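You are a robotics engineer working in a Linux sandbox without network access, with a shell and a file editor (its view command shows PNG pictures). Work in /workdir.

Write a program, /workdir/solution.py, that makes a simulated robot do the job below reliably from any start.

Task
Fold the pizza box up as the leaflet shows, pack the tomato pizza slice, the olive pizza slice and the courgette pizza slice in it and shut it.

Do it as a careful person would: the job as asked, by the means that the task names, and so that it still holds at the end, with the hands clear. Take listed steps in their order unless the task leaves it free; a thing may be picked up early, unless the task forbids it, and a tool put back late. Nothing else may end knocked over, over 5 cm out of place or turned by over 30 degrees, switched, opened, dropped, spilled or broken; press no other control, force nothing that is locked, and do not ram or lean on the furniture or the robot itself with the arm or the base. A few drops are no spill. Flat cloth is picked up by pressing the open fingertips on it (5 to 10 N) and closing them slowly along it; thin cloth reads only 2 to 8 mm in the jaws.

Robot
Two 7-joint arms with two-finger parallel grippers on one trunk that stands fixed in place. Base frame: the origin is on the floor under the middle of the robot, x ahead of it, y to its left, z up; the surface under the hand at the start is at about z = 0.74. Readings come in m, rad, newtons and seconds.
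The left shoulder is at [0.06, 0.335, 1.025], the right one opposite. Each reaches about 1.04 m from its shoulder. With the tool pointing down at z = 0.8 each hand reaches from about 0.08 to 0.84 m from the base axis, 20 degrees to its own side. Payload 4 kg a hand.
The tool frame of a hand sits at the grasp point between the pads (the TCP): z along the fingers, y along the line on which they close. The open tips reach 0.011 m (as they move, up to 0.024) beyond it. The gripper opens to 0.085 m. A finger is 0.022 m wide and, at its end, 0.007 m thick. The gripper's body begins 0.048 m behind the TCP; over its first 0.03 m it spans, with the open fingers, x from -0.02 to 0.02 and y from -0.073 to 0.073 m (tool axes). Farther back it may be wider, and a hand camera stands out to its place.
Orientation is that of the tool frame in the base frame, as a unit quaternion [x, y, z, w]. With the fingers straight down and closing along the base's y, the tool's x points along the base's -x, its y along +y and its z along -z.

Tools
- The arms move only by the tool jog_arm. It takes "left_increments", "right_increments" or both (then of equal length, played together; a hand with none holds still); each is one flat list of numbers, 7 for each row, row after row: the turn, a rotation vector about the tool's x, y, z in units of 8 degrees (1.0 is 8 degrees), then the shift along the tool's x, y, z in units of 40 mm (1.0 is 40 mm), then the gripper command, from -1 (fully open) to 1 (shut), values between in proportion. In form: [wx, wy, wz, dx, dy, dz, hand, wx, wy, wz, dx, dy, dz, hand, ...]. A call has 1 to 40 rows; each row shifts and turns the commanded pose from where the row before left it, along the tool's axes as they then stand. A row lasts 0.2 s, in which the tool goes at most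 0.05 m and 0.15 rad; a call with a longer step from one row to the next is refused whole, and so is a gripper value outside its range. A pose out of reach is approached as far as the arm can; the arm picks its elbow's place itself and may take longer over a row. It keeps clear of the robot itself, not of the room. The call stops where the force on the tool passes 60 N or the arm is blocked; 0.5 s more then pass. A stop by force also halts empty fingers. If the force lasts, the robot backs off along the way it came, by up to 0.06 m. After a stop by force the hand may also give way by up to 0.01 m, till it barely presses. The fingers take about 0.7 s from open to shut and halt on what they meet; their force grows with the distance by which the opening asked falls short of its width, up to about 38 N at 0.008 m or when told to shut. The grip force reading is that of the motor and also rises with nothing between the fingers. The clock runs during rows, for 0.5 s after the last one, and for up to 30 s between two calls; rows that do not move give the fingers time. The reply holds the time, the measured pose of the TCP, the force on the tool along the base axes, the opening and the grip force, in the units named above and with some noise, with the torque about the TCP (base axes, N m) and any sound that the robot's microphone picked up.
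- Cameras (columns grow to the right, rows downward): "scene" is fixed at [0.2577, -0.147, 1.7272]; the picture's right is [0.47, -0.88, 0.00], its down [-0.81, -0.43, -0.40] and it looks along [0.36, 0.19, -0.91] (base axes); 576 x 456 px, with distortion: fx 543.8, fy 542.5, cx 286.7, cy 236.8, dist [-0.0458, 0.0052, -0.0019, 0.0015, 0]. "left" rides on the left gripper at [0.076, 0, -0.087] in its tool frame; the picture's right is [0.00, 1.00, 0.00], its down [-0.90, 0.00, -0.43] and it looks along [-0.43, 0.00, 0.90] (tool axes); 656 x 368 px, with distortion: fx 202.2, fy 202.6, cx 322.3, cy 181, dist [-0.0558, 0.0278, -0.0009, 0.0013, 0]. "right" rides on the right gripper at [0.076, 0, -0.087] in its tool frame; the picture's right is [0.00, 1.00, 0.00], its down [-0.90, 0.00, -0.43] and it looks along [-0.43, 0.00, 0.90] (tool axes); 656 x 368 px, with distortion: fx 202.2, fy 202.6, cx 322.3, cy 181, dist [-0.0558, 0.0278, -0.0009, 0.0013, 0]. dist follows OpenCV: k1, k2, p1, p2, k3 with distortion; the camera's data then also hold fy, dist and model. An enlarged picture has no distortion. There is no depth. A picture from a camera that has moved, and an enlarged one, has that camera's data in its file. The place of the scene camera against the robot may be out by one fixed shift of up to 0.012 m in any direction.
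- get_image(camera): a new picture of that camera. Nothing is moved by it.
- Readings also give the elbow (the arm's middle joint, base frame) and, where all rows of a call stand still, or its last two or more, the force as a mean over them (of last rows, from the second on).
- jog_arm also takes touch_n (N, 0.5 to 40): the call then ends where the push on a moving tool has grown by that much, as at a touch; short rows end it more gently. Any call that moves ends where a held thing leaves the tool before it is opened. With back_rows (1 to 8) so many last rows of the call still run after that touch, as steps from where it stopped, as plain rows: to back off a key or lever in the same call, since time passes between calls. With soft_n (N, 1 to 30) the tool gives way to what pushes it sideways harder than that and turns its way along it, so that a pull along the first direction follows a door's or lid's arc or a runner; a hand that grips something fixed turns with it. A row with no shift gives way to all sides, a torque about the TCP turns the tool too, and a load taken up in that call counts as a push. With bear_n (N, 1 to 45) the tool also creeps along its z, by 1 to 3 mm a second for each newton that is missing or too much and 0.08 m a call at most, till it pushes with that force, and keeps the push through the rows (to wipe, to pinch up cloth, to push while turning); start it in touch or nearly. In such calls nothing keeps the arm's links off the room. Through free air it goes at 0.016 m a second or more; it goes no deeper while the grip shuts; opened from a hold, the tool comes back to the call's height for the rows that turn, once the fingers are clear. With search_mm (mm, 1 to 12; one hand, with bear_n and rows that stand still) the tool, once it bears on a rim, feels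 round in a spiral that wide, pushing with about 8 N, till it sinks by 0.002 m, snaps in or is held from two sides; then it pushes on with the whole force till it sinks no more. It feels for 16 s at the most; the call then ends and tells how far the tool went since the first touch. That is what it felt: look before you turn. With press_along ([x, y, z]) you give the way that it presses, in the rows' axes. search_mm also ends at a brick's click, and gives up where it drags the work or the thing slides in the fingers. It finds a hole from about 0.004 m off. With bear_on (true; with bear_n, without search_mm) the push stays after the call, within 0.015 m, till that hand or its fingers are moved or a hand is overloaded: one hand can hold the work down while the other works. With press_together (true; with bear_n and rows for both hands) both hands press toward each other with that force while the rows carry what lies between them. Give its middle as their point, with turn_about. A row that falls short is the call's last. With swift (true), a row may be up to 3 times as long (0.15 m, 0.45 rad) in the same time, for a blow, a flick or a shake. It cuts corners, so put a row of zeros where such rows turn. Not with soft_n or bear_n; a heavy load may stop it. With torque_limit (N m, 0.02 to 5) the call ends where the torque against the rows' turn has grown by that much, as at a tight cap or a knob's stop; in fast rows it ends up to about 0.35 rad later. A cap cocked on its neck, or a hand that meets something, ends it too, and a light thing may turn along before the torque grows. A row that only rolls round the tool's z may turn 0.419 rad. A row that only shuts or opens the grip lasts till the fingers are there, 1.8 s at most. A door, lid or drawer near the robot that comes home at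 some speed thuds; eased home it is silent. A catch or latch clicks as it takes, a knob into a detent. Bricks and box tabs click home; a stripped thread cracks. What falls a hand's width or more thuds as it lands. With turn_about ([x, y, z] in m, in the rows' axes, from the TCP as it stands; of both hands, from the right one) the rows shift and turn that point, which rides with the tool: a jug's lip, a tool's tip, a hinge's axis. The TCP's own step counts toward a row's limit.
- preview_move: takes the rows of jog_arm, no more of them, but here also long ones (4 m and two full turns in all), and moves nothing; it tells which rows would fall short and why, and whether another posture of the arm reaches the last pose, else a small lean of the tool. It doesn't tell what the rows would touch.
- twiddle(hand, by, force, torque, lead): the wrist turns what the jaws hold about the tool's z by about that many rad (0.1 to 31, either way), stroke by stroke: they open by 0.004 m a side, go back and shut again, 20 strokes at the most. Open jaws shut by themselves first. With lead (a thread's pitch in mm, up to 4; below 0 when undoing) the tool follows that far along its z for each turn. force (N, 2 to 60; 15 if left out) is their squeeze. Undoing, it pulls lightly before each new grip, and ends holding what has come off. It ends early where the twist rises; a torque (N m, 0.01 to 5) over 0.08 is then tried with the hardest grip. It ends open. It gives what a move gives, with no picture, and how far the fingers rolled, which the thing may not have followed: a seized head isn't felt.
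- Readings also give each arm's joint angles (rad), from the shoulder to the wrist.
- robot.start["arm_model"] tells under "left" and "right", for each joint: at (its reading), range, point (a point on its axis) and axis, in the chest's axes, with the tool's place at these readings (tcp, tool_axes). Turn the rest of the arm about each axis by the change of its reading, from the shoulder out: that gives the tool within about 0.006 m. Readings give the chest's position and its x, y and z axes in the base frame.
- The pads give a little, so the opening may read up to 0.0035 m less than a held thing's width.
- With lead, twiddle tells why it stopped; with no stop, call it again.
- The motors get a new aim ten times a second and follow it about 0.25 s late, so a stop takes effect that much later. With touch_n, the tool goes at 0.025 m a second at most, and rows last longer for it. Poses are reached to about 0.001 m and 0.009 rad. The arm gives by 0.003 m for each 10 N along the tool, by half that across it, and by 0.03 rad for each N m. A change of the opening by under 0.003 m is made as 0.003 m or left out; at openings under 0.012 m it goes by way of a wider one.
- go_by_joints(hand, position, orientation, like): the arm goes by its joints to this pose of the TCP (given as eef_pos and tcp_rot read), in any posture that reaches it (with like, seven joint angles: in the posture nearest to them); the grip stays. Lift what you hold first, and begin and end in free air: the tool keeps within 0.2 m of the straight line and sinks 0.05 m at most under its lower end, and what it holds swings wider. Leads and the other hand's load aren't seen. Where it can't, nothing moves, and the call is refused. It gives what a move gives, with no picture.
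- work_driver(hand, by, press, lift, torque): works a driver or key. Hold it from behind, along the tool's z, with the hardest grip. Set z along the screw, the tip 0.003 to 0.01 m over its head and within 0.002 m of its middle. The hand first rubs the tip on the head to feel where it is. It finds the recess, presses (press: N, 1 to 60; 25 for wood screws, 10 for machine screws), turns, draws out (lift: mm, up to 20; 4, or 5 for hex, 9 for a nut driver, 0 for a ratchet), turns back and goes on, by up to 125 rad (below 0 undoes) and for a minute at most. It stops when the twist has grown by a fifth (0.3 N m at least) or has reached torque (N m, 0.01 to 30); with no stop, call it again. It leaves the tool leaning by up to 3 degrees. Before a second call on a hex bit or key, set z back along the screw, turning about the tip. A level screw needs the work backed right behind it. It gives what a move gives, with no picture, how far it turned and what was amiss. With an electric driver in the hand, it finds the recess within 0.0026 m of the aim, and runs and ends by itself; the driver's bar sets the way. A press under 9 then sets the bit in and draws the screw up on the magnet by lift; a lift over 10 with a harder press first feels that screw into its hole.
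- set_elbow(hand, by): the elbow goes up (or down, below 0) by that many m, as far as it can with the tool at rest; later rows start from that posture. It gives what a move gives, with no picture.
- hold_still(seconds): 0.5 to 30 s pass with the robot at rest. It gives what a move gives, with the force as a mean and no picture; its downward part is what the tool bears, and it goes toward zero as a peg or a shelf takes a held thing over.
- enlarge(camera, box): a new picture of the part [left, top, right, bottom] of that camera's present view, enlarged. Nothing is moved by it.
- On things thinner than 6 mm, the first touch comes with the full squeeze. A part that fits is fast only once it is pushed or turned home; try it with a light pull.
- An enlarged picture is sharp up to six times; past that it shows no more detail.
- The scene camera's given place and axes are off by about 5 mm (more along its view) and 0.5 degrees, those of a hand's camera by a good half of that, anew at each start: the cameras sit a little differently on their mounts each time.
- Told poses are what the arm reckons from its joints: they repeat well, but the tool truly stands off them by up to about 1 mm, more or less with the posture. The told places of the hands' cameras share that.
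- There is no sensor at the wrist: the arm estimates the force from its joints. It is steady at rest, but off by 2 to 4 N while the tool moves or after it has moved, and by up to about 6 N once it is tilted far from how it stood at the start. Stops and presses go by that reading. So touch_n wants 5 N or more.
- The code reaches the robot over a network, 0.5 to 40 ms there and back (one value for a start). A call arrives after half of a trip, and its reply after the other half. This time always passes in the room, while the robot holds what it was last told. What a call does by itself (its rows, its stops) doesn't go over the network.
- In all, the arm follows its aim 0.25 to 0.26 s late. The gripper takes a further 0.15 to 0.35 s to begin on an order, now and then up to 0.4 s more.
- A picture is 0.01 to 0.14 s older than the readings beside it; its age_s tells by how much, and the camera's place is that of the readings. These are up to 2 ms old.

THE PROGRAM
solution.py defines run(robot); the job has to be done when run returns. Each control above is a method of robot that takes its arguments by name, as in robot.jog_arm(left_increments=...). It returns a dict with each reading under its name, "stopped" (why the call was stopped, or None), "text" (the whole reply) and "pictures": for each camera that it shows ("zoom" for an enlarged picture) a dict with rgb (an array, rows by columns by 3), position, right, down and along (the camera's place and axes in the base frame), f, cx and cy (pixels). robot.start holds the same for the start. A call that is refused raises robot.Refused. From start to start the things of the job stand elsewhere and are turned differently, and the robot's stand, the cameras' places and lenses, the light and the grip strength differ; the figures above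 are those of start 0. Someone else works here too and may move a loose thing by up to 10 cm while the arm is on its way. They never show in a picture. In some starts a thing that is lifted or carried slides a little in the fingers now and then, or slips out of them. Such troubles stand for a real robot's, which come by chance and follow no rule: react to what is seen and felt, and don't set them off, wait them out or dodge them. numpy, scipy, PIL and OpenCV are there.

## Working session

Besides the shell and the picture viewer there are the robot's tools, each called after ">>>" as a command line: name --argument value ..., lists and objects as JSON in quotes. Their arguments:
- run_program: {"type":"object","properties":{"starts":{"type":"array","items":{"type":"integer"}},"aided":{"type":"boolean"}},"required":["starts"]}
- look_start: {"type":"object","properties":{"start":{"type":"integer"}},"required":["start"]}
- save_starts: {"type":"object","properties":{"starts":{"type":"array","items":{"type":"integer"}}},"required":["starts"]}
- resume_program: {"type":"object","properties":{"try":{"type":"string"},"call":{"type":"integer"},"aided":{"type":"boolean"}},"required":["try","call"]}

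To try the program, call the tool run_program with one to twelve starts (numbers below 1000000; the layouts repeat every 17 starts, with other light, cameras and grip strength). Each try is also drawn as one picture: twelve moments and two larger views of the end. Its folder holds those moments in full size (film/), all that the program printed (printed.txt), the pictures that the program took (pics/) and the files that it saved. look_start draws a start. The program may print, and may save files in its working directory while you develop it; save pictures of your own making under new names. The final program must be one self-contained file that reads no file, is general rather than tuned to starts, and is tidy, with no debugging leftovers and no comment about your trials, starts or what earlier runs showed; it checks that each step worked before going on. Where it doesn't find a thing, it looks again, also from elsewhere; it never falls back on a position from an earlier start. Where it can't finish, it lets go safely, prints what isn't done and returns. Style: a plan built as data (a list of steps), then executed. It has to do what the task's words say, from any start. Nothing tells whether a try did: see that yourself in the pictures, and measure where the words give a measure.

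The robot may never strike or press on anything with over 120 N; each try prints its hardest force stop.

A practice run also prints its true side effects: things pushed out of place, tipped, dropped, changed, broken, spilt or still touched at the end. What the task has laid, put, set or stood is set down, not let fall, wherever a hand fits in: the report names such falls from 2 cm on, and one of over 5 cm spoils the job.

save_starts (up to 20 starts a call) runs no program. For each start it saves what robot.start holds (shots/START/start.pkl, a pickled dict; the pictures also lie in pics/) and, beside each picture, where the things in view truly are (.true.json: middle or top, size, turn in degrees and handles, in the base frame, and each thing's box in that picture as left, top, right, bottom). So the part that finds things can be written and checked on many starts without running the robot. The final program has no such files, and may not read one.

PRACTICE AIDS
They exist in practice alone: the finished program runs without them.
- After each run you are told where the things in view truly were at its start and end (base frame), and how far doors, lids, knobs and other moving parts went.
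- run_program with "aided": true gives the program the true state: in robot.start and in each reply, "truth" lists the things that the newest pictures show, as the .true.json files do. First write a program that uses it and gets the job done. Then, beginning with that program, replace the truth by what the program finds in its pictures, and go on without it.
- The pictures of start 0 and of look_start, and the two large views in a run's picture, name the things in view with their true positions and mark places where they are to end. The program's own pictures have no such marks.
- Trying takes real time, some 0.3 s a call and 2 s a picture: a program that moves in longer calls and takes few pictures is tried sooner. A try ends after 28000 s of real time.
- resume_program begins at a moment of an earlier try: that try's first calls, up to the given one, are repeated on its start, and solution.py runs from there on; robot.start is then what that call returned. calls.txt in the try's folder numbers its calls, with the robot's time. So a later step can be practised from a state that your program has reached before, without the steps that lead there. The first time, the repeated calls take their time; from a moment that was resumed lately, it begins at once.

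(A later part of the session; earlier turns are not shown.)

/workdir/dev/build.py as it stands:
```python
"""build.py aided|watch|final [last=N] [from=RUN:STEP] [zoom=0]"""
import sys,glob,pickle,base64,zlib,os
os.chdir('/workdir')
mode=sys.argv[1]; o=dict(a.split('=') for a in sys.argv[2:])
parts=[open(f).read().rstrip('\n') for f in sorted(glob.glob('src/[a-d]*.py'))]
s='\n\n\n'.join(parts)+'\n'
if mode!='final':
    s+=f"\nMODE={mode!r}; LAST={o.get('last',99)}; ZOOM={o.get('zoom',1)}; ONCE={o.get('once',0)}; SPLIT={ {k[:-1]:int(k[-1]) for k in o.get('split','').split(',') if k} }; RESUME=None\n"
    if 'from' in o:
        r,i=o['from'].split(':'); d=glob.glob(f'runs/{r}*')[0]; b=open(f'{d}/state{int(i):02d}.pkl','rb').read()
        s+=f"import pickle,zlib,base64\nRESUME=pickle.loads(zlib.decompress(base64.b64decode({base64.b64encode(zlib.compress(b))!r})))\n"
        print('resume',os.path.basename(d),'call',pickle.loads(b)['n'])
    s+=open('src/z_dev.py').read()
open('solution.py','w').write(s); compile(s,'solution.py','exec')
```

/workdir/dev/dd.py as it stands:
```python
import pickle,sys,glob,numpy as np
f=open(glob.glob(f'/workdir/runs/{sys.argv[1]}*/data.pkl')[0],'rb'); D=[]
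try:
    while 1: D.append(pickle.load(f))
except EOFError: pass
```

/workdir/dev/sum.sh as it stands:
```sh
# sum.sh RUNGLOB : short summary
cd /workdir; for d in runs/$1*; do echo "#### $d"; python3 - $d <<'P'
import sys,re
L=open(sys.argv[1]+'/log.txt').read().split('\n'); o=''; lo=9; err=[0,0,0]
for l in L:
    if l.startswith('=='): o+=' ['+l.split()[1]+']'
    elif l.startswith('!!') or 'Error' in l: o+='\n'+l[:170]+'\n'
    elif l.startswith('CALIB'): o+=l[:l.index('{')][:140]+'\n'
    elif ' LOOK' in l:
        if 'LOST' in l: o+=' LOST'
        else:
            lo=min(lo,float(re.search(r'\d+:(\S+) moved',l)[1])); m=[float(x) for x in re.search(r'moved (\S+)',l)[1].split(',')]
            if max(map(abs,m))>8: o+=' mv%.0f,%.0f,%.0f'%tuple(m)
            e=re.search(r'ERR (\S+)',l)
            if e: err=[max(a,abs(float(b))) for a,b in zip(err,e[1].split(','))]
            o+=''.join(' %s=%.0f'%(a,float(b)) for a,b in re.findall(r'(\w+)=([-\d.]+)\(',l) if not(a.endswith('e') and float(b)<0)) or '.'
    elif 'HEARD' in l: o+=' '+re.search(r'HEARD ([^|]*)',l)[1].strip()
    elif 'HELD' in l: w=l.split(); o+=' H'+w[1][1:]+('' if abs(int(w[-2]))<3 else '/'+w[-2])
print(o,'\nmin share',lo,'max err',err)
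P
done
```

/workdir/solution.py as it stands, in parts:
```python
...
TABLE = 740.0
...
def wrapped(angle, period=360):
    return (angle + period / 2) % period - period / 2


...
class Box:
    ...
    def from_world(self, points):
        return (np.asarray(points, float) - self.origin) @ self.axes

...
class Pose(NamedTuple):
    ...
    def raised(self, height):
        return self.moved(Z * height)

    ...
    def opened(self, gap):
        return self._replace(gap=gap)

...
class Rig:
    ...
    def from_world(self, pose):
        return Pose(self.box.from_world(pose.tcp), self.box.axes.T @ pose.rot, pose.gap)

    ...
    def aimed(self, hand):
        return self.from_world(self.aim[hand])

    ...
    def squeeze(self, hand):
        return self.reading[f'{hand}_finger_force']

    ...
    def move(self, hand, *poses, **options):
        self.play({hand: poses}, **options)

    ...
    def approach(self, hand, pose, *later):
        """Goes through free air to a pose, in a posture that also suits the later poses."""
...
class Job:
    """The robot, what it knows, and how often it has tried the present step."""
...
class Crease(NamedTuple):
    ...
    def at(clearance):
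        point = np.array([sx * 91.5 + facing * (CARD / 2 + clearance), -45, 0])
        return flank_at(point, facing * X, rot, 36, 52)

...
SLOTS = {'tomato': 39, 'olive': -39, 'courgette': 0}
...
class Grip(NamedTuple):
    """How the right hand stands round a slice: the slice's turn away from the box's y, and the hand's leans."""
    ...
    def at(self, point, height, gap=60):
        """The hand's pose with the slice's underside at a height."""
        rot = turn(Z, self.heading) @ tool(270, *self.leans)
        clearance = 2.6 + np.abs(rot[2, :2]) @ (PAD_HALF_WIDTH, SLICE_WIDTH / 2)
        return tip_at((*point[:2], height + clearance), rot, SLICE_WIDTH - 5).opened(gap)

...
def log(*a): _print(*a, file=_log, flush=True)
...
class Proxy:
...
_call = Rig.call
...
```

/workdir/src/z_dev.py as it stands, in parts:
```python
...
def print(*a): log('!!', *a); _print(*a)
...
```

```bash
cd /workdir; sh dev/sum.sh 059; sed -n '/== 18/,/== 22/p' runs/059_start29/log.txt | cut -c1-170 | grep -v "| $"
```

```text
#### runs/059_start20
 [0]CALIB 494,222,740 24.6 ERR +0.1,+0.1,-0.0  edge 348.0 best (array([516., 252., 740.]), 1, np.float64(148.28935374731373)) loose 3 
. [1].... [2].. ns=93 [3] fs=93 [4] fbe=88 [5] nbe=88 [6].. nfe=88 [7] ffe=87 [8] ns=91 [9] fs=91 [10] iw=32 [11] click, click fw=90 wt=94 iw=86 [12]. mv2,14,-0. [13].. nw=93 [14].. fag=92 [15] flp=54 [16].. l=15 [17] bw=40 l=21 [18] H.97 H.78 H.78 H.77. [19] H.98 H.89 H.90 H.89. [20]. [21] H.95 H.82 H.78 H.79. [22]. bw=88 l=93 flp=87 
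min share 0.64 max err [1.3, 1.1, 0.5]
#### runs/059_start22
 [0]CALIB 616,170,740 -29.8 ERR -0.5,-0.7,+0.2  edge 448.0 best (array([556., 196., 740.]), 1, np.float64(184.85047519213447)) loose 3 
. [1]. mv16,-2,-7... [2].. ns=93 [3] fs=93 [4] fbe=87 [5] mv9,-5,-2 nbe=89 [6].. nfe=89 [7] ffe=88 [8] ns=91 [9] fs=92 [10] iw=33 [11] click, click fw=90 wt=94 iw=86 [12].. [13].. nw=94 [14].. fag=91 [15] flp=52 [16].. l=18 [17] bw=41 l=21 [18] H.98 H.83 H.77 H.77. [19] H.98 H.88 H.83 H.83. [20]. [21] H.96 H.82 H.79 H.79. [22]. bw=88 l=93 flp=87 
min share 0.58 max err [3.6, 4.4, 0.9]
#### runs/059_start29
 [0]CALIB 637,193,740 19.3 ERR +0.9,-0.7,+0.2  edge 448.0 best (array([556., 164., 740.]), 1, np.float64(276.980824433418)) loose 3 
. [1]. mv26,5,6.. mv9,2,2. [2].. ns=93 [3] fs=94 [4] fbe=91 [5] mv8,-5,-3 nbe=89 [6].. nfe=87 [7] ffe=88 [8] ns=91 [9] fs=91 [10] iw=33 [11] click, click fw=90 wt=94 iw=86 [12].. [13].. nw=97 [14].. fag=94 [15] flp=52 [16].. l=16 [17] bw=41 l=15 [18] H.95 H.79 H.78 H.78. [19] H.95 H.84 H.81 H.81. [20]. [21] H.96 H.85 H.87 H.87. [22]. bw=87 l=93 flp=87 
min share 0.68 max err [2.5, 2.8, 0.5]
== 18 pack the tomato slice (call 256)
SLICES 
SLICES tom@97,-285,12,90[tom -8,0,0,0] oli@91,-365,12,84[oli -8,1,0,0] cou@87,-444,12,84[cou -9,3,0,0]
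262 570s squeeze_g:1474 R o36.0/4.0 | tom=658,-136,762,-179,0
265 572s carry:1488 R o36.0/3.6 | tom=658,-136,790,-179,0
  HELD 0.95 0.87 0.54 0.42 0.27 0.37 0 0
267 576s carry:1488 R o36.0/3.9 | tom=605,-8,790,92,0
  HELD 0.79 0.78 0.56 0.40 0.29 0.33 1 -1
269 578s carry:1488 R o36.0/3.7 | tom=604,2,816,92,0
270 580s carry:1488 R o36.0/4.0 | tom=600,157,814,92,0
  HELD 0.78 0.77 0.57 0.43 0.31 0.31 1 -1
272 581s carry:1488 R o36.0/4.0 | tom=600,157,777,92,0
  HELD 0.78 0.76 0.55 0.41 0.30 0.32 1 -1
274 583s set_down:1502 R o36.0/4.1 | tom=600,157,753,92,0
275 584s pack_slic:1529 R | bw=42 @=563,148,2 tom=602,157,753,92,0
276 586s pack_slic:1530 R | tom=601,156,753,91,0
279 LOOK  0.2s 749:0.74 moved 2.8,0.1,0.3 ERR +1.2,-0.5,-0.2 wt+9 iw-8 l+2 flp-4 nw+2 nfe-3
SLICES tom@38,3,3,-0[tom -5,-1,0,0]
== 19 pack the olive slice (call 279)
SLICES oli@87,-364,12,84[oli -9,-0,0,0] cou@80,-443,12,82[cou -7,2,0,-1]
285 601s squeeze_g:1474 R o31.7/24.8 | oli=656,-213,762,175,0
286 602s squeeze_g:1475 hold R o35.5/0.7 | oli=655,-213,762,175,0
287 603s squeeze_g:1474 R o32.3/2.5 | oli=656,-213,762,175,0
290 605s carry:1488 R o32.3/2.8 | oli=655,-213,790,175,0
  HELD 0.95 0.89 0.66 0.56 0.41 0.28 0 0
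292 609s carry:1488 R o32.3/2.4 | oli=531,-11,790,92,0
  HELD 0.84 0.80 0.61 0.54 0.46 0.27 1 0
294 610s carry:1488 R o32.3/2.7 | oli=530,-1,816,92,0
295 612s carry:1488 R o32.3/1.7 | oli=524,155,816,92,0
  HELD 0.81 0.79 0.63 0.56 0.45 0.29 1 0
297 614s carry:1488 R o32.3/2.2 | oli=525,154,777,92,0
  HELD 0.81 0.78 0.62 0.56 0.46 0.29 0 -1
299 616s set_down:1502 R o32.3/2.5 | oli=524,154,753,92,0
300 617s pack_slic:1529 R | @=562,147,2 tom=600,156,753,91,0 oli=523,154,753,92,0
304 LOOK  0.2s 746:0.76 moved -0.9,-0.0,-0.0 ERR +1.0,-0.3,-0.2 wt+9 iw-8 l+2 flp-4 nw+2 nfe-3
SLICES tom@39,2,3,-0[tom -5,-2,0,0] oli@-40,2,3,-2[oli -6,0,0,-2]
== 20 make room for the third slice (call 304)
309 630s make_room:1542 R | tom=622,157,753,94,0 oli=506,154,753,89,0
314 LOOK  0.2s 749:0.74 moved 0.0,0.1,0.0 ERR +0.8,-0.2,-0.2 wt+9 iw-8 l+2 flp-4 nw+2 nfe-3
SLICES tom@61,3,3,3[tom -5,-1,0,0] oli@-58,2,3,-3[oli -6,1,0,-0]
== 21 pack the courgette slice (call 314)
SLICES cou@82,-442,12,84[cou -7,1,0,0]
320 648s squeeze_g:1474 R o36.0/3.7 | cou=653,-292,762,175,0
323 650s carry:1488 R o36.0/3.5 | cou=653,-292,790,175,0
  HELD 0.96 0.86 0.54 0.41 0.37 0.45 0 0
325 654s carry:1488 R o36.0/3.4 | cou=570,-11,789,92,0
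  HELD 0.85 0.76 0.53 0.43 0.32 0.43 1 -1
327 655s carry:1488 R o36.0/3.6 | cou=570,-1,816,92,0
328 657s carry:1488 R o36.0/3.7 | cou=564,155,815,92,0
  HELD 0.87 0.80 0.54 0.42 0.38 0.45 1 -1
330 659s carry:1488 R o36.0/3.7 | cou=565,155,777,92,0
  HELD 0.87 0.81 0.54 0.40 0.38 0.46 1 0
332 660s set_down:1502 R o36.0/3.5 | cou=565,155,753,92,0
337 LOOK  0.2s 748:0.75 moved 0.4,0.1,0.1 ERR +1.2,-0.1,-0.1 wt+9 iw-8 l+2 flp-4 nw+2 nfe-3 fag+2
SLICES oli@-58,2,3,-4[oli -6,0,0,-0] cou@2,2,3,-1[cou -6,0,0,-0] tom@60,2,3,2[tom -5,-1,0,0]
== 22 shut the lid (call 337)
```

```bash
cd /workdir && cat > /tmp/k.py <<'E'
exec(open('/workdir/dev/dd.py').read())
t=0
for i,(n,w,r,aim,now) in enumerate(D):
    nxt=D[min(i+1,len(D)-1)][1]
    if w and (w[0][:5] in ('squee',) or nxt and nxt[0][:5]=='squee'): print(n,w[0][:5],f"dt {r['clock']-t:.2f} ask {aim['right'][2]:.0f} open {r['right_opening']*1000:.1f} f {r['right_finger_force']} z {r['right_eef_pos'][2]*1000:.1f} F",np.round(r['right_ft_force']),r['stopped'] or '',r.get('heard') or '')
    t=r['clock']
E
for r in 059_start29 059_start22 059_start20; do echo $r; python3 /tmp/k.py $r; done; sed -n '283,288p' runs/059_start29/calls.txt | cut -c1-400
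```

```text
059_start29
261 pack_ dt 1.30 ask 47 open 46.7 f 0.0 z 779.1 F [-0.  0.  1.]  
262 squee dt 1.30 ask 35 open 36.0 f 4.0 z 779.9 F [0. 0. 2.]  
263 squee dt 1.00 ask 35 open 36.0 f 3.6 z 779.7 F [1. 0. 2.]  
284 pack_ dt 1.40 ask 47 open 47.7 f 0.1 z 778.9 F [ 1. -1.  1.]  
285 squee dt 1.30 ask 35 open 31.7 f 24.8 z 780.0 F [ 1. -1.  2.]  
286 squee dt 1.00 ask 35 open 35.5 f 0.7 z 778.9 F [ 0. -1.  1.]  
287 squee dt 1.30 ask 32 open 32.3 f 2.5 z 779.4 F [ 1. -1.  2.]  
288 squee dt 1.00 ask 32 open 32.3 f 3.2 z 779.4 F [ 1. -1.  2.]  
319 pack_ dt 1.40 ask 47 open 46.7 f 0.0 z 779.1 F [0. 0. 0.]  
320 squee dt 1.30 ask 35 open 36.0 f 3.7 z 779.7 F [ 1. -0.  1.]  
321 squee dt 1.00 ask 35 open 36.0 f 3.9 z 779.7 F [2. 0. 2.]  
059_start22
261 pack_ dt 1.30 ask 47 open 46.8 f 0.0 z 779.7 F [ 0. -0.  0.]  
262 squee dt 1.50 ask 35 open 36.4 f 3.0 z 780.3 F [ 1. -0.  2.]  
263 squee dt 1.00 ask 35 open 36.4 f 3.4 z 780.2 F [ 1. -0.  2.]  
284 pack_ dt 1.30 ask 47 open 46.8 f 0.0 z 779.4 F [ 0. -1. -1.]  
285 squee dt 1.30 ask 35 open 36.4 f 3.1 z 780.2 F [ 0. -1.  1.]  
286 squee dt 1.00 ask 35 open 36.4 f 3.3 z 780.2 F [ 1. -1.  1.]  
317 pack_ dt 1.30 ask 47 open 46.8 f 0.0 z 778.8 F [-0. -1. -0.]  
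318 squee dt 1.30 ask 35 open 36.4 f 3.3 z 779.5 F [-0. -1.  1.]  
319 squee dt 1.00 ask 35 open 36.4 f 3.4 z 779.5 F [ 0. -1.  1.]  
059_start20
261 pack_ dt 1.40 ask 47 open 47.2 f 0.1 z 779.6 F [-1.  0.  0.]  
262 squee dt 1.30 ask 35 open 36.4 f 4.0 z 780.0 F [-1.  0.  1.]  
263 squee dt 1.00 ask 35 open 36.4 f 3.4 z 779.9 F [-1.  0.  1.]  
284 pack_ dt 1.60 ask 47 open 47.2 f 0.0 z 779.3 F [-1.  1.  1.]  
285 squee dt 1.30 ask 35 open 36.4 f 3.1 z 779.8 F [-2.  1.  1.]  
286 squee dt 1.00 ask 35 open 36.4 f 3.4 z 779.8 F [-2.  1.  1.]  
317 pack_ dt 1.30 ask 47 open 46.8 f 0.2 z 779.2 F [-1.  2. -1.]  
318 squee dt 1.50 ask 35 open 36.0 f 3.9 z 780.0 F [-1.  2.  0.]  
319 squee dt 1.00 ask 35 open 36.4 f 3.9 z 780.0 F [-1.  2.  1.]  
283 598.0 s jog_arm
284 599.4 s jog_arm
285 600.7 s jog_arm
286 601.7 s hold_still
287 603.0 s jog_arm
288 604.0 s hold_still
```

```bash
cd /workdir && for r in 058 057_start2 057_start9; do echo $r; python3 - $r <<'E'
exec(open('/workdir/dev/dd.py').read())
t=0;g=0
for i,(n,w,r,aim,now) in enumerate(D):
    a=aim['right'][2]
    if n>245 and 25<a<50 and (a!=g or r['clock']-t<1.05) and r['right_eef_pos'][2]<.782: print(n,w[0][:5],f"dt {r['clock']-t:.2f} ask {a:.0f} open {r['right_opening']*1000:.1f} f {r['right_finger_force']}",(r['stopped'] or '')[30:60])
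    t=r['clock'];g=a
E
done
```

```text
058
251 squee dt 1.30 ask 47 open 46.8 f 0.1 
252 squee dt 1.30 ask 35 open 36.0 f 3.1 
253 squee dt 1.00 ask 35 open 36.0 f 3.7 
260 pack_ dt 1.30 ask 44 open 44.0 f 0.2 
269 squee dt 1.40 ask 47 open 46.8 f 0.1 
270 squee dt 1.30 ask 35 open 36.0 f 3.5 
271 squee dt 1.00 ask 35 open 36.0 f 3.6 
278 pack_ dt 1.10 ask 44 open 44.0 f 0.2 
287 make_ dt 2.40 ask 44 open 44.4 f 0.1 
288 make_ dt 1.50 ask 32 open 32.4 f 0.0 
296 squee dt 1.50 ask 47 open 47.2 f 0.0 
297 squee dt 2.00 ask 35 open 38.0 f 0.6  the held thing left the tool;
298 squee dt 1.00 ask 35 open 35.6 f 1.3 
299 squee dt 1.30 ask 32 open 31.2 f 5.0 
300 squee dt 1.00 ask 32 open 31.2 f 5.3 
315 squee dt 1.40 ask 47 open 46.8 f 0.1 
316 squee dt 1.30 ask 35 open 35.2 f 1.7 
317 squee dt 1.00 ask 35 open 35.2 f 0.6 
318 squee dt 1.60 ask 32 open 33.2 f 1.3  the held thing left the tool;
319 squee dt 1.00 ask 32 open 32.8 f 0.7 
330 squee dt 0.90 ask 47 open 47.2 f 0.8 
331 squee dt 1.80 ask 35 open 34.0 f 0.4  the held thing left the tool;
332 squee dt 1.00 ask 35 open 34.4 f 1.0 
333 squee dt 1.70 ask 32 open 32.0 f 1.3  the held thing left the tool;
334 squee dt 1.00 ask 32 open 32.0 f 1.2 
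335 run:1 dt 1.30 ask 46 open 46.0 f 0.0 
057_start2
274 squee dt 1.40 ask 47 open 46.7 f 0.1 
275 squee dt 1.50 ask 37 open 38.0 f 2.4 
285 pack_ dt 1.30 ask 44 open 43.7 f 0.0 
300 squee dt 1.30 ask 47 open 46.7 f 0.1 
301 squee dt 1.40 ask 37 open 38.0 f 2.5 
311 pack_ dt 1.10 ask 44 open 43.9 f 0.0 
321 make_ dt 1.30 ask 44 open 44.4 f 0.2 
322 make_ dt 1.40 ask 32 open 32.4 f 0.0 
336 squee dt 1.30 ask 47 open 47.1 f 0.0 
337 squee dt 2.20 ask 37 open 37.5 f 5.7 
356 squee dt 1.30 ask 47 open 47.1 f 0.1 
357 squee dt 2.40 ask 37 open 37.3 f 20.0  the held thing left the tool;
358 squee dt 0.50 ask 37 open 38.0 f 2.3  the held thing left the tool;
374 squee dt 1.30 ask 47 open 46.7 f 0.1 
375 squee dt 1.40 ask 37 open 38.0 f 1.8 
376 squee dt 1.30 ask 34 open 36.1 f 4.4 
386 pack_ dt 1.10 ask 44 open 44.4 f 0.1 
057_start9
285 squee dt 1.30 ask 47 open 47.1 f 0.1 
286 squee dt 1.20 ask 37 open 38.1 f 2.5 
296 pack_ dt 1.30 ask 44 open 44.0 f 0.1 
311 squee dt 1.30 ask 47 open 46.8 f 0.1 
312 squee dt 2.00 ask 37 open 38.1 f 2.8 
322 pack_ dt 1.30 ask 44 open 43.7 f 0.2 
332 make_ dt 1.60 ask 44 open 44.0 f 0.0 
333 make_ dt 1.30 ask 32 open 31.9 f 0.0 
347 squee dt 1.30 ask 47 open 46.8 f 0.2 
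348 squee dt 1.30 ask 37 open 38.1 f 2.4 
358 pack_ dt 1.10 ask 44 open 45.0 f 0.0 
```

```bash
cd /workdir
cat > dev/g1.py <<'E'
def run(robot):
    proxy = Proxy(robot); job = Job(proxy); rig = job.rig; rig.call = lambda c, **k: _call(rig, c, **k)
    rng = np.random.default_rng(int(robot.start['right_eef_pos'][0] * 1e4))
    T = dict(proxy.T); job.box.origin = np.array([550., 100, TABLE])
    def g(gap):
        t = rig.reading['clock']; st = ''
        try: rig.grip('right', gap)
        except Halt: st = '!'
        return note(t, st)
    def note(t, st):
        r = rig.reading; return f"{r['right_opening']*1000:.1f}/{r['right_finger_force']}{st}" + (f"({r['clock']-t:.1f})" if r['clock'] - t > 1.75 else '')
    def slow(gaps, dz):
        p = rig.aimed('right'); st = ''
        try: rig.move('right', *[p.opened(a).raised(dz * (i % 2)) for i, a in enumerate(gaps)], p.opened(gaps[-1]))
        except Halt: st = '!'
        return note(rig.reading['clock'], st)
    P = PROFILES
    first = int(rng.integers(len(P)))
    for i, kind in enumerate(SLOTS):
        t = T[kind + ' pizza slice']; c = job.box.from_world(np.array(t['centre']) * 1000 - 10 * Z); h = wrapped(t['yaw'] - 90, 180)
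        grip = Grip(h, (10, 0)); rig.approach('right', grip.at(c, 110), grip.at(c, 10)); rig.move('right', grip.at(c, c[2] + 28), grip.at(c, c[2]))
        name = list(P)[(first + i) % len(P)]; o = []
        for k in range(N):
            _time.sleep(rng.uniform(0, .1))
            rig.move('right', grip.at(c + np.r_[rng.uniform(-1, 1, 2), 0], c[2] + rng.uniform(-.7, .7), 47 + rng.uniform(-.5, .5)))
            s = P[name](g, slow); o.append(s)
            f = rig.squeeze('right'); g(47)
            if '!' in s or f > 8 or (f < 1.2 and name != 'D'): break
        log(kind, name, len(o), ' '.join(o[:2]), '...', ' '.join(o[-3:]))
        rig.move('right', grip.at(c, 110))
N = 25
PROFILES = dict(
    A=lambda g, slow: g(35),
    B=lambda g, slow: g(41.5) + '>' + g(38.3) + '>' + g(35),
    C=lambda g, slow: slow(np.arange(45, 34.9, -1), .3),
    E=lambda g, slow: slow(np.arange(43, 34.9, -.25), .3),
    D=lambda g, slow: g(41.5) + '>' + g(38),
)
E
python3 dev/build.py watch && cat dev/g1.py >> solution.py
```

```text
(no output)
```

>>> run_program --starts '[4,7,8,11,13,14]' --aided true

```text
start 4: the program ran to its end; ended at 180 s after 125 calls; force stops 0; side effects: pizza tomato broken; pizza olive broken; picture: runs/060_start4/film.png
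truly, at the start (base frame, m): pizza box middle [0.591, 0.157, 0.741], turned -9.0 degrees; tomato pizza slice middle [0.511, -0.263, 0.762], turned -49.0 degrees; pizza box inside top [0.591, 0.159, 0.743], turned -9.0 degrees; olive pizza slice middle [0.573, -0.216, 0.762], turned -55.0 degrees; courgette pizza slice middle [0.634, -0.168, 0.762], turned -56.0 degrees; pizza board middle [0.573, -0.216, 0.746], turned -53.0 degrees; pizza box left side middle [0.475, 0.176, 0.741], turned to 0.0 degrees (shut 90.0, open 0.0); pizza box left front ear middle [0.458, 0.07, 0.741], turned to -0.0 degrees (shut 90.0, open 0.0); pizza box front wall middle [0.574, 0.051, 0.741], turned to -0.0 degrees (shut 90.0, open 0.0); pizza box wall top middle [0.569, 0.023, 0.741], turned to -0.0 degrees (shut 90.0, open 0.0); pizza box left back ear middle [0.492, 0.281, 0.741], turned to 0.0 degrees (shut 90.0, open 0.0); pizza box inner wall middle [0.565, -0.005, 0.741], turned to -0.0 degrees (shut 90.0, open 0.0); pizza box back wall middle [0.608, 0.263, 0.741], turned to -0.0 degrees (shut 90.0, open 0.0); pizza box right side middle [0.706, 0.139, 0.741], turned to 0.0 degrees (shut 90.0, open 0.0); pizza box right front ear middle [0.689, 0.033, 0.741], turned to -0.0 degrees (shut 90.0, open 0.0); pizza box right back ear middle [0.723, 0.244, 0.741], turned to 0.0 degrees (shut 90.0, open 0.0)
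truly, at the end (base frame, m): pizza box middle [0.591, 0.157, 0.741], turned -9.0 degrees; tomato pizza slice middle [0.51, -0.264, 0.762], turned -49.0 degrees; pizza box inside top [0.591, 0.159, 0.743], turned -9.0 degrees; olive pizza slice middle [0.572, -0.216, 0.762], turned -55.0 degrees; courgette pizza slice middle [0.633, -0.167, 0.762], turned -56.0 degrees; pizza board middle [0.573, -0.216, 0.746], turned -53.0 degrees; pizza box inner wall middle [0.565, -0.005, 0.741], turned to -0.0 degrees (shut 90.0, open 0.0); pizza box wall top middle [0.569, 0.023, 0.741], turned to -0.0 degrees (shut 90.0, open 0.0); pizza box right front ear middle [0.689, 0.033, 0.741], turned to -0.0 degrees (shut 90.0, open 0.0); pizza box front wall middle [0.574, 0.051, 0.741], turned to -0.0 degrees (shut 90.0, open 0.0); pizza box left side middle [0.475, 0.176, 0.741], turned to 0.0 degrees (shut 90.0, open 0.0); pizza box left front ear middle [0.458, 0.07, 0.741], turned to -0.0 degrees (shut 90.0, open 0.0); pizza box left back ear middle [0.492, 0.281, 0.741], turned to 0.0 degrees (shut 90.0, open 0.0); pizza box back wall middle [0.608, 0.263, 0.741], turned to -0.0 degrees (shut 90.0, open 0.0); pizza box right side middle [0.706, 0.139, 0.741], turned to 0.0 degrees (shut 90.0, open 0.0); box leaflet middle [0.886, 0.095, 0.873], turned -93.0 degrees
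truly, parts that move: pizza box left side turns from 90 (shut) to 0 (open) degrees: 0 at the start, 0 to 0 on the way, 0 at the end; pizza box left front ear turns from 90 (shut) to 0 (open) degrees: -0 at the start, -0 to -0 on the way, -0 at the end; pizza box front wall turns from 90 (shut) to 0 (open) degrees: -0 at the start, -0 to -0 on the way, -0 at the end; pizza box wall top turns from 90 (shut) to 0 (open) degrees: -0 at the start, -0 to -0 on the way, -0 at the end; pizza box left back ear turns from 90 (shut) to 0 (open) degrees: 0 at the start, 0 to 0 on the way, 0 at the end; pizza box inner wall turns from 90 (shut) to 0 (open) degrees: -0 at the start, -0 to -0 on the way, -0 at the end; pizza box back wall turns from 90 (shut) to 0 (open) degrees: -0 at the start, -0 to -0 on the way, -0 at the end; pizza box right side turns from 90 (shut) to 0 (open) degrees: 0 at the start, 0 to 0 on the way, 0 at the end

start 7: the program ran to its end; ended at 66 s after 47 calls; force stops 0; side effects: pizza olive broken; picture: runs/060_start7/film.png
truly, at the start (base frame, m): pizza box middle [0.505, 0.241, 0.741], turned -1.0 degrees; tomato pizza slice middle [0.505, -0.109, 0.762], turned -121.0 degrees; pizza box inside top [0.505, 0.243, 0.743], turned -1.0 degrees; olive pizza slice middle [0.569, -0.153, 0.762], turned -127.0 degrees; courgette pizza slice middle [0.633, -0.197, 0.762], turned -128.0 degrees; pizza board middle [0.569, -0.153, 0.746], turned -124.0 degrees; pizza box front wall middle [0.504, 0.134, 0.741], turned to -0.0 degrees (shut 90.0, open 0.0); pizza box left side middle [0.388, 0.243, 0.741], turned to 0.0 degrees (shut 90.0, open 0.0); pizza box wall top middle [0.503, 0.105, 0.741], turned to -0.0 degrees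 (shut 90.0, open 0.0); pizza box right side middle [0.622, 0.24, 0.741], turned to 0.0 degrees (shut 90.0, open 0.0); pizza box back wall middle [0.506, 0.349, 0.741], turned to -0.0 degrees (shut 90.0, open 0.0); pizza box left front ear middle [0.387, 0.135, 0.741], turned to -0.0 degrees (shut 90.0, open 0.0); pizza box inner wall middle [0.503, 0.077, 0.741], turned to -0.0 degrees (shut 90.0, open 0.0); pizza box right front ear middle [0.621, 0.133, 0.741], turned to -0.0 degrees (shut 90.0, open 0.0); pizza box left back ear middle [0.389, 0.35, 0.741], turned to 0.0 degrees (shut 90.0, open 0.0); pizza box right back ear middle [0.623, 0.347, 0.741], turned to 0.0 degrees (shut 90.0, open 0.0)
truly, at the end (base frame, m): pizza box middle [0.505, 0.241, 0.741], turned -1.0 degrees; tomato pizza slice middle [0.507, -0.11, 0.762], turned -121.0 degrees; pizza box inside top [0.505, 0.243, 0.743], turned -1.0 degrees; olive pizza slice middle [0.57, -0.153, 0.762], turned -127.0 degrees; courgette pizza slice middle [0.635, -0.196, 0.762], turned -128.0 degrees; pizza board middle [0.569, -0.153, 0.746], turned -124.0 degrees; pizza box front wall middle [0.504, 0.134, 0.741], turned to -0.0 degrees (shut 90.0, open 0.0); pizza box inner wall middle [0.503, 0.077, 0.741], turned to -0.0 degrees (shut 90.0, open 0.0); pizza box left side middle [0.388, 0.243, 0.741], turned to 0.0 degrees (shut 90.0, open 0.0); pizza box wall top middle [0.503, 0.105, 0.741], turned to -0.0 degrees (shut 90.0, open 0.0); pizza box right side middle [0.622, 0.24, 0.741], turned to 0.0 degrees (shut 90.0, open 0.0); pizza box back wall middle [0.506, 0.349, 0.741], turned to -0.0 degrees (shut 90.0, open 0.0); pizza box left front ear middle [0.387, 0.135, 0.741], turned to -0.0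 degrees (shut 90.0, open 0.0); pizza box right front ear middle [0.621, 0.133, 0.741], turned to -0.0 degrees (shut 90.0, open 0.0); pizza box left back ear middle [0.389, 0.35, 0.741], turned to 0.0 degrees (shut 90.0, open 0.0); pizza box right back ear middle [0.623, 0.347, 0.741], turned to 0.0 degrees (shut 90.0, open 0.0)
truly, parts that move: pizza box front wall turns from 90 (shut) to 0 (open) degrees: -0 at the start, -0 to -0 on the way, -0 at the end; pizza box left side turns from 90 (shut) to 0 (open) degrees: 0 at the start, 0 to 0 on the way, 0 at the end; pizza box wall top turns from 90 (shut) to 0 (open) degrees: -0 at the start, -0 to -0 on the way, -0 at the end; pizza box right side turns from 90 (shut) to 0 (open) degrees: 0 at the start, 0 to 0 on the way, 0 at the end; pizza box back wall turns from 90 (shut) to 0 (open) degrees: -0 at the start, -0 to -0 on the way, -0 at the end; pizza box left front ear turns from 90 (shut) to 0 (open) degrees: -0 at the start, -0 to -0 on the way, -0 at the end; pizza box inner wall turns from 90 (shut) to 0 (open) degrees: -0 at the start, -0 to -0 on the way, -0 at the end; pizza box right front ear turns from 90 (shut) to 0 (open) degrees: -0 at the start, -0 to -0 on the way, -0 at the end

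start 8: the program ran to its end; ended at 101 s after 62 calls; force stops 0; side effects: pizza courgette broken; picture: runs/060_start8/film.png
truly, at the start (base frame, m): pizza box middle [0.538, 0.25, 0.741], turned -5.0 degrees; tomato pizza slice middle [0.646, -0.226, 0.762], turned 50.0 degrees; pizza box inside top [0.538, 0.252, 0.743], turned -5.0 degrees; olive pizza slice middle [0.589, -0.173, 0.762], turned 44.0 degrees; courgette pizza slice middle [0.532, -0.12, 0.762], turned 44.0 degrees; pizza box front wall middle [0.528, 0.143, 0.741], turned to -0.0 degrees (shut 90.0, open 0.0); pizza box wall top middle [0.526, 0.115, 0.741], turned to -0.0 degrees (shut 90.0, open 0.0); pizza box left side middle [0.421, 0.261, 0.741], turned to 0.0 degrees (shut 90.0, open 0.0); pizza box left front ear middle [0.412, 0.154, 0.741], turned to -0.0 degrees (shut 90.0, open 0.0); pizza box inner wall middle [0.523, 0.086, 0.741], turned to -0.0 degrees (shut 90.0, open 0.0); pizza board middle [0.589, -0.173, 0.746], turned 47.0 degrees; pizza box right side middle [0.655, 0.239, 0.741], turned to 0.0 degrees (shut 90.0, open 0.0); pizza box back wall middle [0.548, 0.357, 0.741], turned to -0.0 degrees (shut 90.0, open 0.0); pizza box right front ear middle [0.645, 0.132, 0.741], turned to -0.0 degrees (shut 90.0, open 0.0); pizza box left back ear middle [0.431, 0.367, 0.741], turned to 0.0 degrees (shut 90.0, open 0.0); pizza box right back ear middle [0.664, 0.346, 0.741], turned to 0.0 degrees (shut 90.0, open 0.0)
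truly, at the end (base frame, m): pizza box middle [0.538, 0.25, 0.741], turned -5.0 degrees; tomato pizza slice middle [0.645, -0.223, 0.762], turned 50.0 degrees; pizza box inside top [0.538, 0.252, 0.743], turned -5.0 degrees; olive pizza slice middle [0.588, -0.172, 0.762], turned 44.0 degrees; courgette pizza slice middle [0.533, -0.118, 0.762], turned 44.0 degrees; pizza board middle [0.589, -0.173, 0.746], turned 47.0 degrees; pizza box inner wall middle [0.523, 0.086, 0.741], turned to -0.0 degrees (shut 90.0, open 0.0); pizza box wall top middle [0.526, 0.115, 0.741], turned to -0.0 degrees (shut 90.0, open 0.0); pizza box front wall middle [0.528, 0.143, 0.741], turned to -0.0 degrees (shut 90.0, open 0.0); pizza box left side middle [0.421, 0.261, 0.741], turned to 0.0 degrees (shut 90.0, open 0.0); pizza box left front ear middle [0.412, 0.154, 0.741], turned to -0.0 degrees (shut 90.0, open 0.0); pizza box right front ear middle [0.645, 0.132, 0.741], turned to -0.0 degrees (shut 90.0, open 0.0); pizza box right side middle [0.655, 0.239, 0.741], turned to 0.0 degrees (shut 90.0, open 0.0); pizza box back wall middle [0.548, 0.357, 0.741], turned to -0.0 degrees (shut 90.0, open 0.0); pizza box left back ear middle [0.431, 0.367, 0.741], turned to 0.0 degrees (shut 90.0, open 0.0); pizza box right back ear middle [0.664, 0.346, 0.741], turned to 0.0 degrees (shut 90.0, open 0.0)
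truly, parts that move: pizza box front wall turns from 90 (shut) to 0 (open) degrees: -0 at the start, -0 to -0 on the way, -0 at the end; pizza box wall top turns from 90 (shut) to 0 (open) degrees: -0 at the start, -0 to -0 on the way, -0 at the end; pizza box left side turns from 90 (shut) to 0 (open) degrees: 0 at the start, 0 to 0 on the way, 0 at the end; pizza box left front ear turns from 90 (shut) to 0 (open) degrees: -0 at the start, -0 to -0 on the way, -0 at the end; pizza box inner wall turns from 90 (shut) to 0 (open) degrees: -0 at the start, -0 to -0 on the way, -0 at the end; pizza box right side turns from 90 (shut) to 0 (open) degrees: 0 at the start, 0 to 0 on the way, 0 at the end; pizza box back wall turns from 90 (shut) to 0 (open) degrees: -0 at the start, -0 to -0 on the way, -0 at the end; pizza box right front ear turns from 90 (shut) to 0 (open) degrees: -0 at the start, -0 to -0 on the way, -0 at the end

start 11: the program ran to its end; ended at 306 s after 200 calls; force stops 0; side effects: none; picture: runs/060_start11/film.png
truly, at the start (base frame, m): pizza box middle [0.589, 0.226, 0.741], turned 0.0 degrees; tomato pizza slice middle [0.524, -0.095, 0.762], turned -154.0 degrees; pizza box inside top [0.589, 0.227, 0.743], turned 0.0 degrees; olive pizza slice middle [0.555, -0.167, 0.762], turned -160.0 degrees; courgette pizza slice middle [0.585, -0.239, 0.762], turned -160.0 degrees; pizza board middle [0.555, -0.167, 0.746], turned -157.0 degrees; pizza box back wall middle [0.589, 0.333, 0.741], turned to -0.0 degrees (shut 90.0, open 0.0); pizza box left back ear middle [0.472, 0.332, 0.741], turned to 0.0 degrees (shut 90.0, open 0.0); pizza box left side middle [0.472, 0.225, 0.741], turned to 0.0 degrees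 (shut 90.0, open 0.0); pizza box lid middle [0.588, 0.435, 0.741], turned to 0.0 degrees (shut 90.0, open 0.0); pizza box left lid wing middle [0.482, 0.438, 0.741], turned to 0.0 degrees (shut 90.0, open 0.0); pizza box right back ear middle [0.706, 0.333, 0.741], turned to 0.0 degrees (shut 90.0, open 0.0); pizza box right side middle [0.706, 0.226, 0.741], turned to 0.0 degrees (shut 90.0, open 0.0); pizza box right lid wing middle [0.695, 0.439, 0.741], turned to 0.0 degrees (shut 90.0, open 0.0); pizza box front wall middle [0.59, 0.118, 0.741], turned to -0.0 degrees (shut 90.0, open 0.0); pizza box left front ear middle [0.473, 0.118, 0.741], turned to -0.0 degrees (shut 90.0, open 0.0)
truly, at the end (base frame, m): pizza box middle [0.589, 0.226, 0.741], turned 0.0 degrees; tomato pizza slice middle [0.526, -0.094, 0.762], turned -154.0 degrees; pizza box inside top [0.589, 0.227, 0.743], turned 0.0 degrees; olive pizza slice middle [0.555, -0.166, 0.762], turned -160.0 degrees; courgette pizza slice middle [0.588, -0.238, 0.762], turned -160.0 degrees; pizza board middle [0.555, -0.167, 0.746], turned -157.0 degrees; pizza box back wall middle [0.589, 0.333, 0.741], turned to -0.0 degrees (shut 90.0, open 0.0); pizza box left back ear middle [0.472, 0.332, 0.741], turned to 0.0 degrees (shut 90.0, open 0.0); pizza box left side middle [0.472, 0.225, 0.741], turned to 0.0 degrees (shut 90.0, open 0.0); pizza box lid middle [0.588, 0.435, 0.741], turned to 0.0 degrees (shut 90.0, open 0.0); pizza box left lid wing middle [0.482, 0.438, 0.741], turned to 0.0 degrees (shut 90.0, open 0.0); pizza box right back ear middle [0.706, 0.333, 0.741], turned to 0.0 degrees (shut 90.0, open 0.0); pizza box right side middle [0.706, 0.226, 0.741], turned to 0.0 degrees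 (shut 90.0, open 0.0); pizza box right lid wing middle [0.695, 0.439, 0.741], turned to 0.0 degrees (shut 90.0, open 0.0); pizza box front wall middle [0.59, 0.118, 0.741], turned to -0.0 degrees (shut 90.0, open 0.0); pizza box left front ear middle [0.473, 0.118, 0.741], turned to -0.0 degrees (shut 90.0, open 0.0)
truly, parts that move: pizza box back wall turns from 90 (shut) to 0 (open) degrees: -0 at the start, -0 to -0 on the way, -0 at the end; pizza box left back ear turns from 90 (shut) to 0 (open) degrees: 0 at the start, 0 to 0 on the way, 0 at the end; pizza box left side turns from 90 (shut) to 0 (open) degrees: 0 at the start, 0 to 0 on the way, 0 at the end; pizza box lid turns from 90 (shut) to 0 (open) degrees: 0 at the start, 0 to 0 on the way, 0 at the end; pizza box left lid wing turns from 90 (shut) to 0 (open) degrees: 0 at the start, 0 to 0 on the way, 0 at the end; pizza box right back ear turns from 90 (shut) to 0 (open) degrees: 0 at the start, 0 to 0 on the way, 0 at the end; pizza box right side turns from 90 (shut) to 0 (open) degrees: 0 at the start, 0 to 0 on the way, 0 at the end; pizza box right lid wing turns from 90 (shut) to 0 (open) degrees: 0 at the start, 0 to 0 on the way, 0 at the end

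start 13: the program ran to its end; ended at 185 s after 141 calls; force stops 0; side effects: pizza courgette broken; picture: runs/060_start13/film.png
truly, at the start (base frame, m): pizza box middle [0.511, 0.175, 0.741], turned 13.0 degrees; tomato pizza slice middle [0.655, -0.15, 0.762], turned 139.0 degrees; pizza box inside top [0.511, 0.177, 0.743], turned 13.0 degrees; olive pizza slice middle [0.601, -0.207, 0.762], turned 133.0 degrees; courgette pizza slice middle [0.547, -0.263, 0.762], turned 133.0 degrees; pizza box back wall middle [0.487, 0.28, 0.741], turned to -0.0 degrees (shut 90.0, open 0.0); pizza board middle [0.601, -0.207, 0.746], turned 136.0 degrees; pizza box left back ear middle [0.373, 0.253, 0.741], turned to 0.0 degrees (shut 90.0, open 0.0); pizza box left side middle [0.397, 0.149, 0.741], turned to 0.0 degrees (shut 90.0, open 0.0); pizza box right back ear middle [0.601, 0.306, 0.741], turned to 0.0 degrees (shut 90.0, open 0.0); pizza box right side middle [0.625, 0.202, 0.741], turned to 0.0 degrees (shut 90.0, open 0.0); pizza box lid middle [0.463, 0.379, 0.741], turned to 0.0 degrees (shut 90.0, open 0.0); pizza box front wall middle [0.535, 0.071, 0.741], turned to -0.0 degrees (shut 90.0, open 0.0); pizza box left lid wing middle [0.359, 0.358, 0.741], turned to 0.0 degrees (shut 90.0, open 0.0); pizza box right lid wing middle [0.567, 0.407, 0.741], turned to 0.0 degrees (shut 90.0, open 0.0); pizza box wall top middle [0.542, 0.043, 0.741], turned to -0.0 degrees (shut 90.0, open 0.0)
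truly, at the end (base frame, m): pizza box middle [0.511, 0.175, 0.741], turned 13.0 degrees; tomato pizza slice middle [0.652, -0.147, 0.762], turned 139.0 degrees; pizza box inside top [0.511, 0.177, 0.743], turned 13.0 degrees; olive pizza slice middle [0.601, -0.207, 0.762], turned 133.0 degrees; courgette pizza slice middle [0.547, -0.263, 0.762], turned 133.0 degrees; pizza board middle [0.601, -0.206, 0.746], turned 136.0 degrees; pizza box back wall middle [0.487, 0.28, 0.741], turned to -0.0 degrees (shut 90.0, open 0.0); pizza box left back ear middle [0.373, 0.253, 0.741], turned to 0.0 degrees (shut 90.0, open 0.0); pizza box left side middle [0.397, 0.149, 0.741], turned to 0.0 degrees (shut 90.0, open 0.0); pizza box inner wall middle [0.549, 0.015, 0.741], turned to -0.0 degrees (shut 90.0, open 0.0); pizza box right back ear middle [0.601, 0.306, 0.741], turned to 0.0 degrees (shut 90.0, open 0.0); pizza box right side middle [0.625, 0.202, 0.741], turned to 0.0 degrees (shut 90.0, open 0.0); pizza box lid middle [0.463, 0.379, 0.741], turned to 0.0 degrees (shut 90.0, open 0.0); pizza box front wall middle [0.535, 0.071, 0.741], turned to -0.0 degrees (shut 90.0, open 0.0); pizza box wall top middle [0.542, 0.043, 0.741], turned to -0.0 degrees (shut 90.0, open 0.0); pizza box left lid wing middle [0.359, 0.358, 0.741], turned to 0.0 degrees (shut 90.0, open 0.0)
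truly, parts that move: pizza box back wall turns from 90 (shut) to 0 (open) degrees: -0 at the start, -0 to -0 on the way, -0 at the end; pizza box left back ear turns from 90 (shut) to 0 (open) degrees: 0 at the start, 0 to 0 on the way, 0 at the end; pizza box left side turns from 90 (shut) to 0 (open) degrees: 0 at the start, 0 to 0 on the way, 0 at the end; pizza box right back ear turns from 90 (shut) to 0 (open) degrees: 0 at the start, 0 to 0 on the way, 0 at the end; pizza box right side turns from 90 (shut) to 0 (open) degrees: 0 at the start, 0 to 0 on the way, 0 at the end; pizza box lid turns from 90 (shut) to 0 (open) degrees: 0 at the start, 0 to 0 on the way, 0 at the end; pizza box front wall turns from 90 (shut) to 0 (open) degrees: -0 at the start, -0 to -0 on the way, -0 at the end; pizza box left lid wing turns from 90 (shut) to 0 (open) degrees: 0 at the start, 0 to 0 on the way, 0 at the end

start 14: the program ran to its end; ended at 59 s after 44 calls; force stops 0; side effects: pizza courgette broken; picture: runs/060_start14/film.png
truly, at the start (base frame, m): pizza box middle [0.599, 0.178, 0.741], turned 3.0 degrees; tomato pizza slice middle [0.504, -0.094, 0.762], turned -93.0 degrees; pizza box inside top [0.599, 0.18, 0.743], turned 3.0 degrees; olive pizza slice middle [0.582, -0.102, 0.762], turned -99.0 degrees; courgette pizza slice middle [0.659, -0.11, 0.762], turned -99.0 degrees; pizza box left side middle [0.482, 0.171, 0.741], turned to 0.0 degrees (shut 90.0, open 0.0); pizza box left back ear middle [0.475, 0.278, 0.741], turned to 0.0 degrees (shut 90.0, open 0.0); pizza box back wall middle [0.592, 0.285, 0.741], turned to -0.0 degrees (shut 90.0, open 0.0); pizza box left front ear middle [0.488, 0.064, 0.741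], turned to -0.0 degrees (shut 90.0, open 0.0); pizza board middle [0.582, -0.102, 0.746], turned -96.0 degrees; pizza box left lid wing middle [0.479, 0.384, 0.741], turned to 0.0 degrees (shut 90.0, open 0.0); pizza box front wall middle [0.605, 0.071, 0.741], turned to -0.0 degrees (shut 90.0, open 0.0); pizza box lid middle [0.586, 0.387, 0.741], turned to 0.0 degrees (shut 90.0, open 0.0); pizza box wall top middle [0.607, 0.042, 0.741], turned to -0.0 degrees (shut 90.0, open 0.0); pizza box right side middle [0.716, 0.185, 0.741], turned to 0.0 degrees (shut 90.0, open 0.0); pizza box right back ear middle [0.709, 0.292, 0.741], turned to 0.0 degrees (shut 90.0, open 0.0)
truly, at the end (base frame, m): pizza box middle [0.599, 0.178, 0.741], turned 3.0 degrees; tomato pizza slice middle [0.504, -0.093, 0.762], turned -93.0 degrees; pizza box inside top [0.599, 0.18, 0.743], turned 3.0 degrees; olive pizza slice middle [0.581, -0.101, 0.762], turned -99.0 degrees; courgette pizza slice middle [0.659, -0.11, 0.762], turned -99.0 degrees; pizza board middle [0.582, -0.102, 0.746], turned -96.0 degrees; pizza box inner wall middle [0.609, 0.014, 0.741], turned to -0.0 degrees (shut 90.0, open 0.0); pizza box wall top middle [0.607, 0.042, 0.741], turned to -0.0 degrees (shut 90.0, open 0.0); pizza box front wall middle [0.605, 0.071, 0.741], turned to -0.0 degrees (shut 90.0, open 0.0); pizza box left side middle [0.482, 0.171, 0.741], turned to 0.0 degrees (shut 90.0, open 0.0); pizza box right front ear middle [0.722, 0.078, 0.741], turned to -0.0 degrees (shut 90.0, open 0.0); pizza box left back ear middle [0.475, 0.278, 0.741], turned to 0.0 degrees (shut 90.0, open 0.0); pizza box back wall middle [0.592, 0.285, 0.741], turned to -0.0 degrees (shut 90.0, open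 0.0); pizza box left front ear middle [0.488, 0.064, 0.741], turned to -0.0 degrees (shut 90.0, open 0.0); pizza box left lid wing middle [0.479, 0.384, 0.741], turned to 0.0 degrees (shut 90.0, open 0.0); pizza box lid middle [0.586, 0.387, 0.741], turned to 0.0 degrees (shut 90.0, open 0.0)
truly, parts that move: pizza box left side turns from 90 (shut) to 0 (open) degrees: 0 at the start, 0 to 0 on the way, 0 at the end; pizza box left back ear turns from 90 (shut) to 0 (open) degrees: 0 at the start, 0 to 0 on the way, 0 at the end; pizza box back wall turns from 90 (shut) to 0 (open) degrees: -0 at the start, -0 to -0 on the way, -0 at the end; pizza box left front ear turns from 90 (shut) to 0 (open) degrees: -0 at the start, -0 to -0 on the way, -0 at the end; pizza box left lid wing turns from 90 (shut) to 0 (open) degrees: 0 at the start, 0 to 0 on the way, 0 at the end; pizza box front wall turns from 90 (shut) to 0 (open) degrees: -0 at the start, -0 to -0 on the way, -0 at the end; pizza box lid turns from 90 (shut) to 0 (open) degrees: 0 at the start, 0 to 0 on the way, 0 at the end; pizza box wall top turns from 90 (shut) to 0 (open) degrees: -0 at the start, -0 to -0 on the way, -0 at the end
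```

```bash
cd /workdir; for d in runs/060*; do echo $d; cat $d/log.txt; done
```

```text
runs/060_start11
tomato A 25 36.8/2.6 36.5/2.7 ... 36.8/3.0 36.5/3.5(1.8) 36.8/3.4
olive B 8 42.0/0.5>38.9/1.3>36.5/2.7 41.5/0.9>38.3/1.6>36.0/3.4 ... 42.0/0.1>38.3/1.2>36.0/3.3 42.0/0.0>38.9/1.3>36.5/2.7 42.0/0.0>38.9/1.5>35.1/0.2(1.9)
courgette C 25 36.5/3.9 36.5/3.5 ... 36.5/3.2 36.5/3.1 36.5/3.2
runs/060_start13
tomato B 25 41.6/0.2>38.0/1.9>36.0/3.6 42.0/0.4>38.4/1.6>35.6/3.9 ... 41.6/0.4>38.0/1.8>35.2/4.3 42.0/0.2>38.4/1.6>35.6/3.7 41.6/0.9>38.0/1.7>35.2/4.2
olive C 1 36.8/24.9! ... 36.8/24.9!
courgette E 1 36.0/0.8 ... 36.0/0.8
runs/060_start14
tomato D 5 41.6/0.9>36.7/2.9 42.0/0.4>37.1/2.7 ... 42.0/0.4>38.1/1.7 42.0/0.3>36.4/3.4 41.6/0.8>39.2/0.3!
olive A 3 34.3/6.3 34.3/6.7 ... 34.3/6.3 34.3/6.7 43.7/1.1!(2.0)
courgette B 1 42.0/0.1>38.8/1.4>36.0/1.9!(1.8) ... 42.0/0.1>38.8/1.4>36.0/1.9!(1.8)
runs/060_start4
tomato C 2 35.5/4.1 44.8/0.0! ... 35.5/4.1 44.8/0.0!
olive E 3 36.5/1.4 35.2/1.5 ... 36.5/1.4 35.2/1.5 35.8/1.0
courgette D 25 41.9/0.5>38.4/1.8 41.6/1.1>38.4/1.9 ... 41.9/1.3>38.4/1.2 41.6/1.4>38.4/1.4 41.6/0.7>38.1/2.3
runs/060_start7
tomato D 1 41.5/0.8>38.5/0.0! ... 41.5/0.8>38.5/0.0!
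olive A 1 35.5/0.2!(1.9) ... 35.5/0.2!(1.9)
courgette B 6 42.0/0.4>37.5/2.4>35.5/4.2 41.5/1.0>37.2/2.6>35.5/4.5 ... 42.0/0.5>38.7/1.1>35.2/5.5 42.0/0.3>37.5/2.9>36.0/4.9 41.5/0.9>38.7/0.0!>34.5/4.1
runs/060_start8
tomato E 2 36.0/3.6 37.0/13.7! ... 36.0/3.6 37.0/13.7!
olive D 4 41.9/1.1>37.0/3.3 41.9/0.6>37.0/3.0 ... 41.9/0.6>37.0/3.0 41.9/0.7>37.0/2.8 41.9/0.4>38.0/0.8!
courgette A 10 36.3/3.6 36.3/3.8 ... 36.3/3.6 36.3/4.0 35.6/1.1!(2.1)
```

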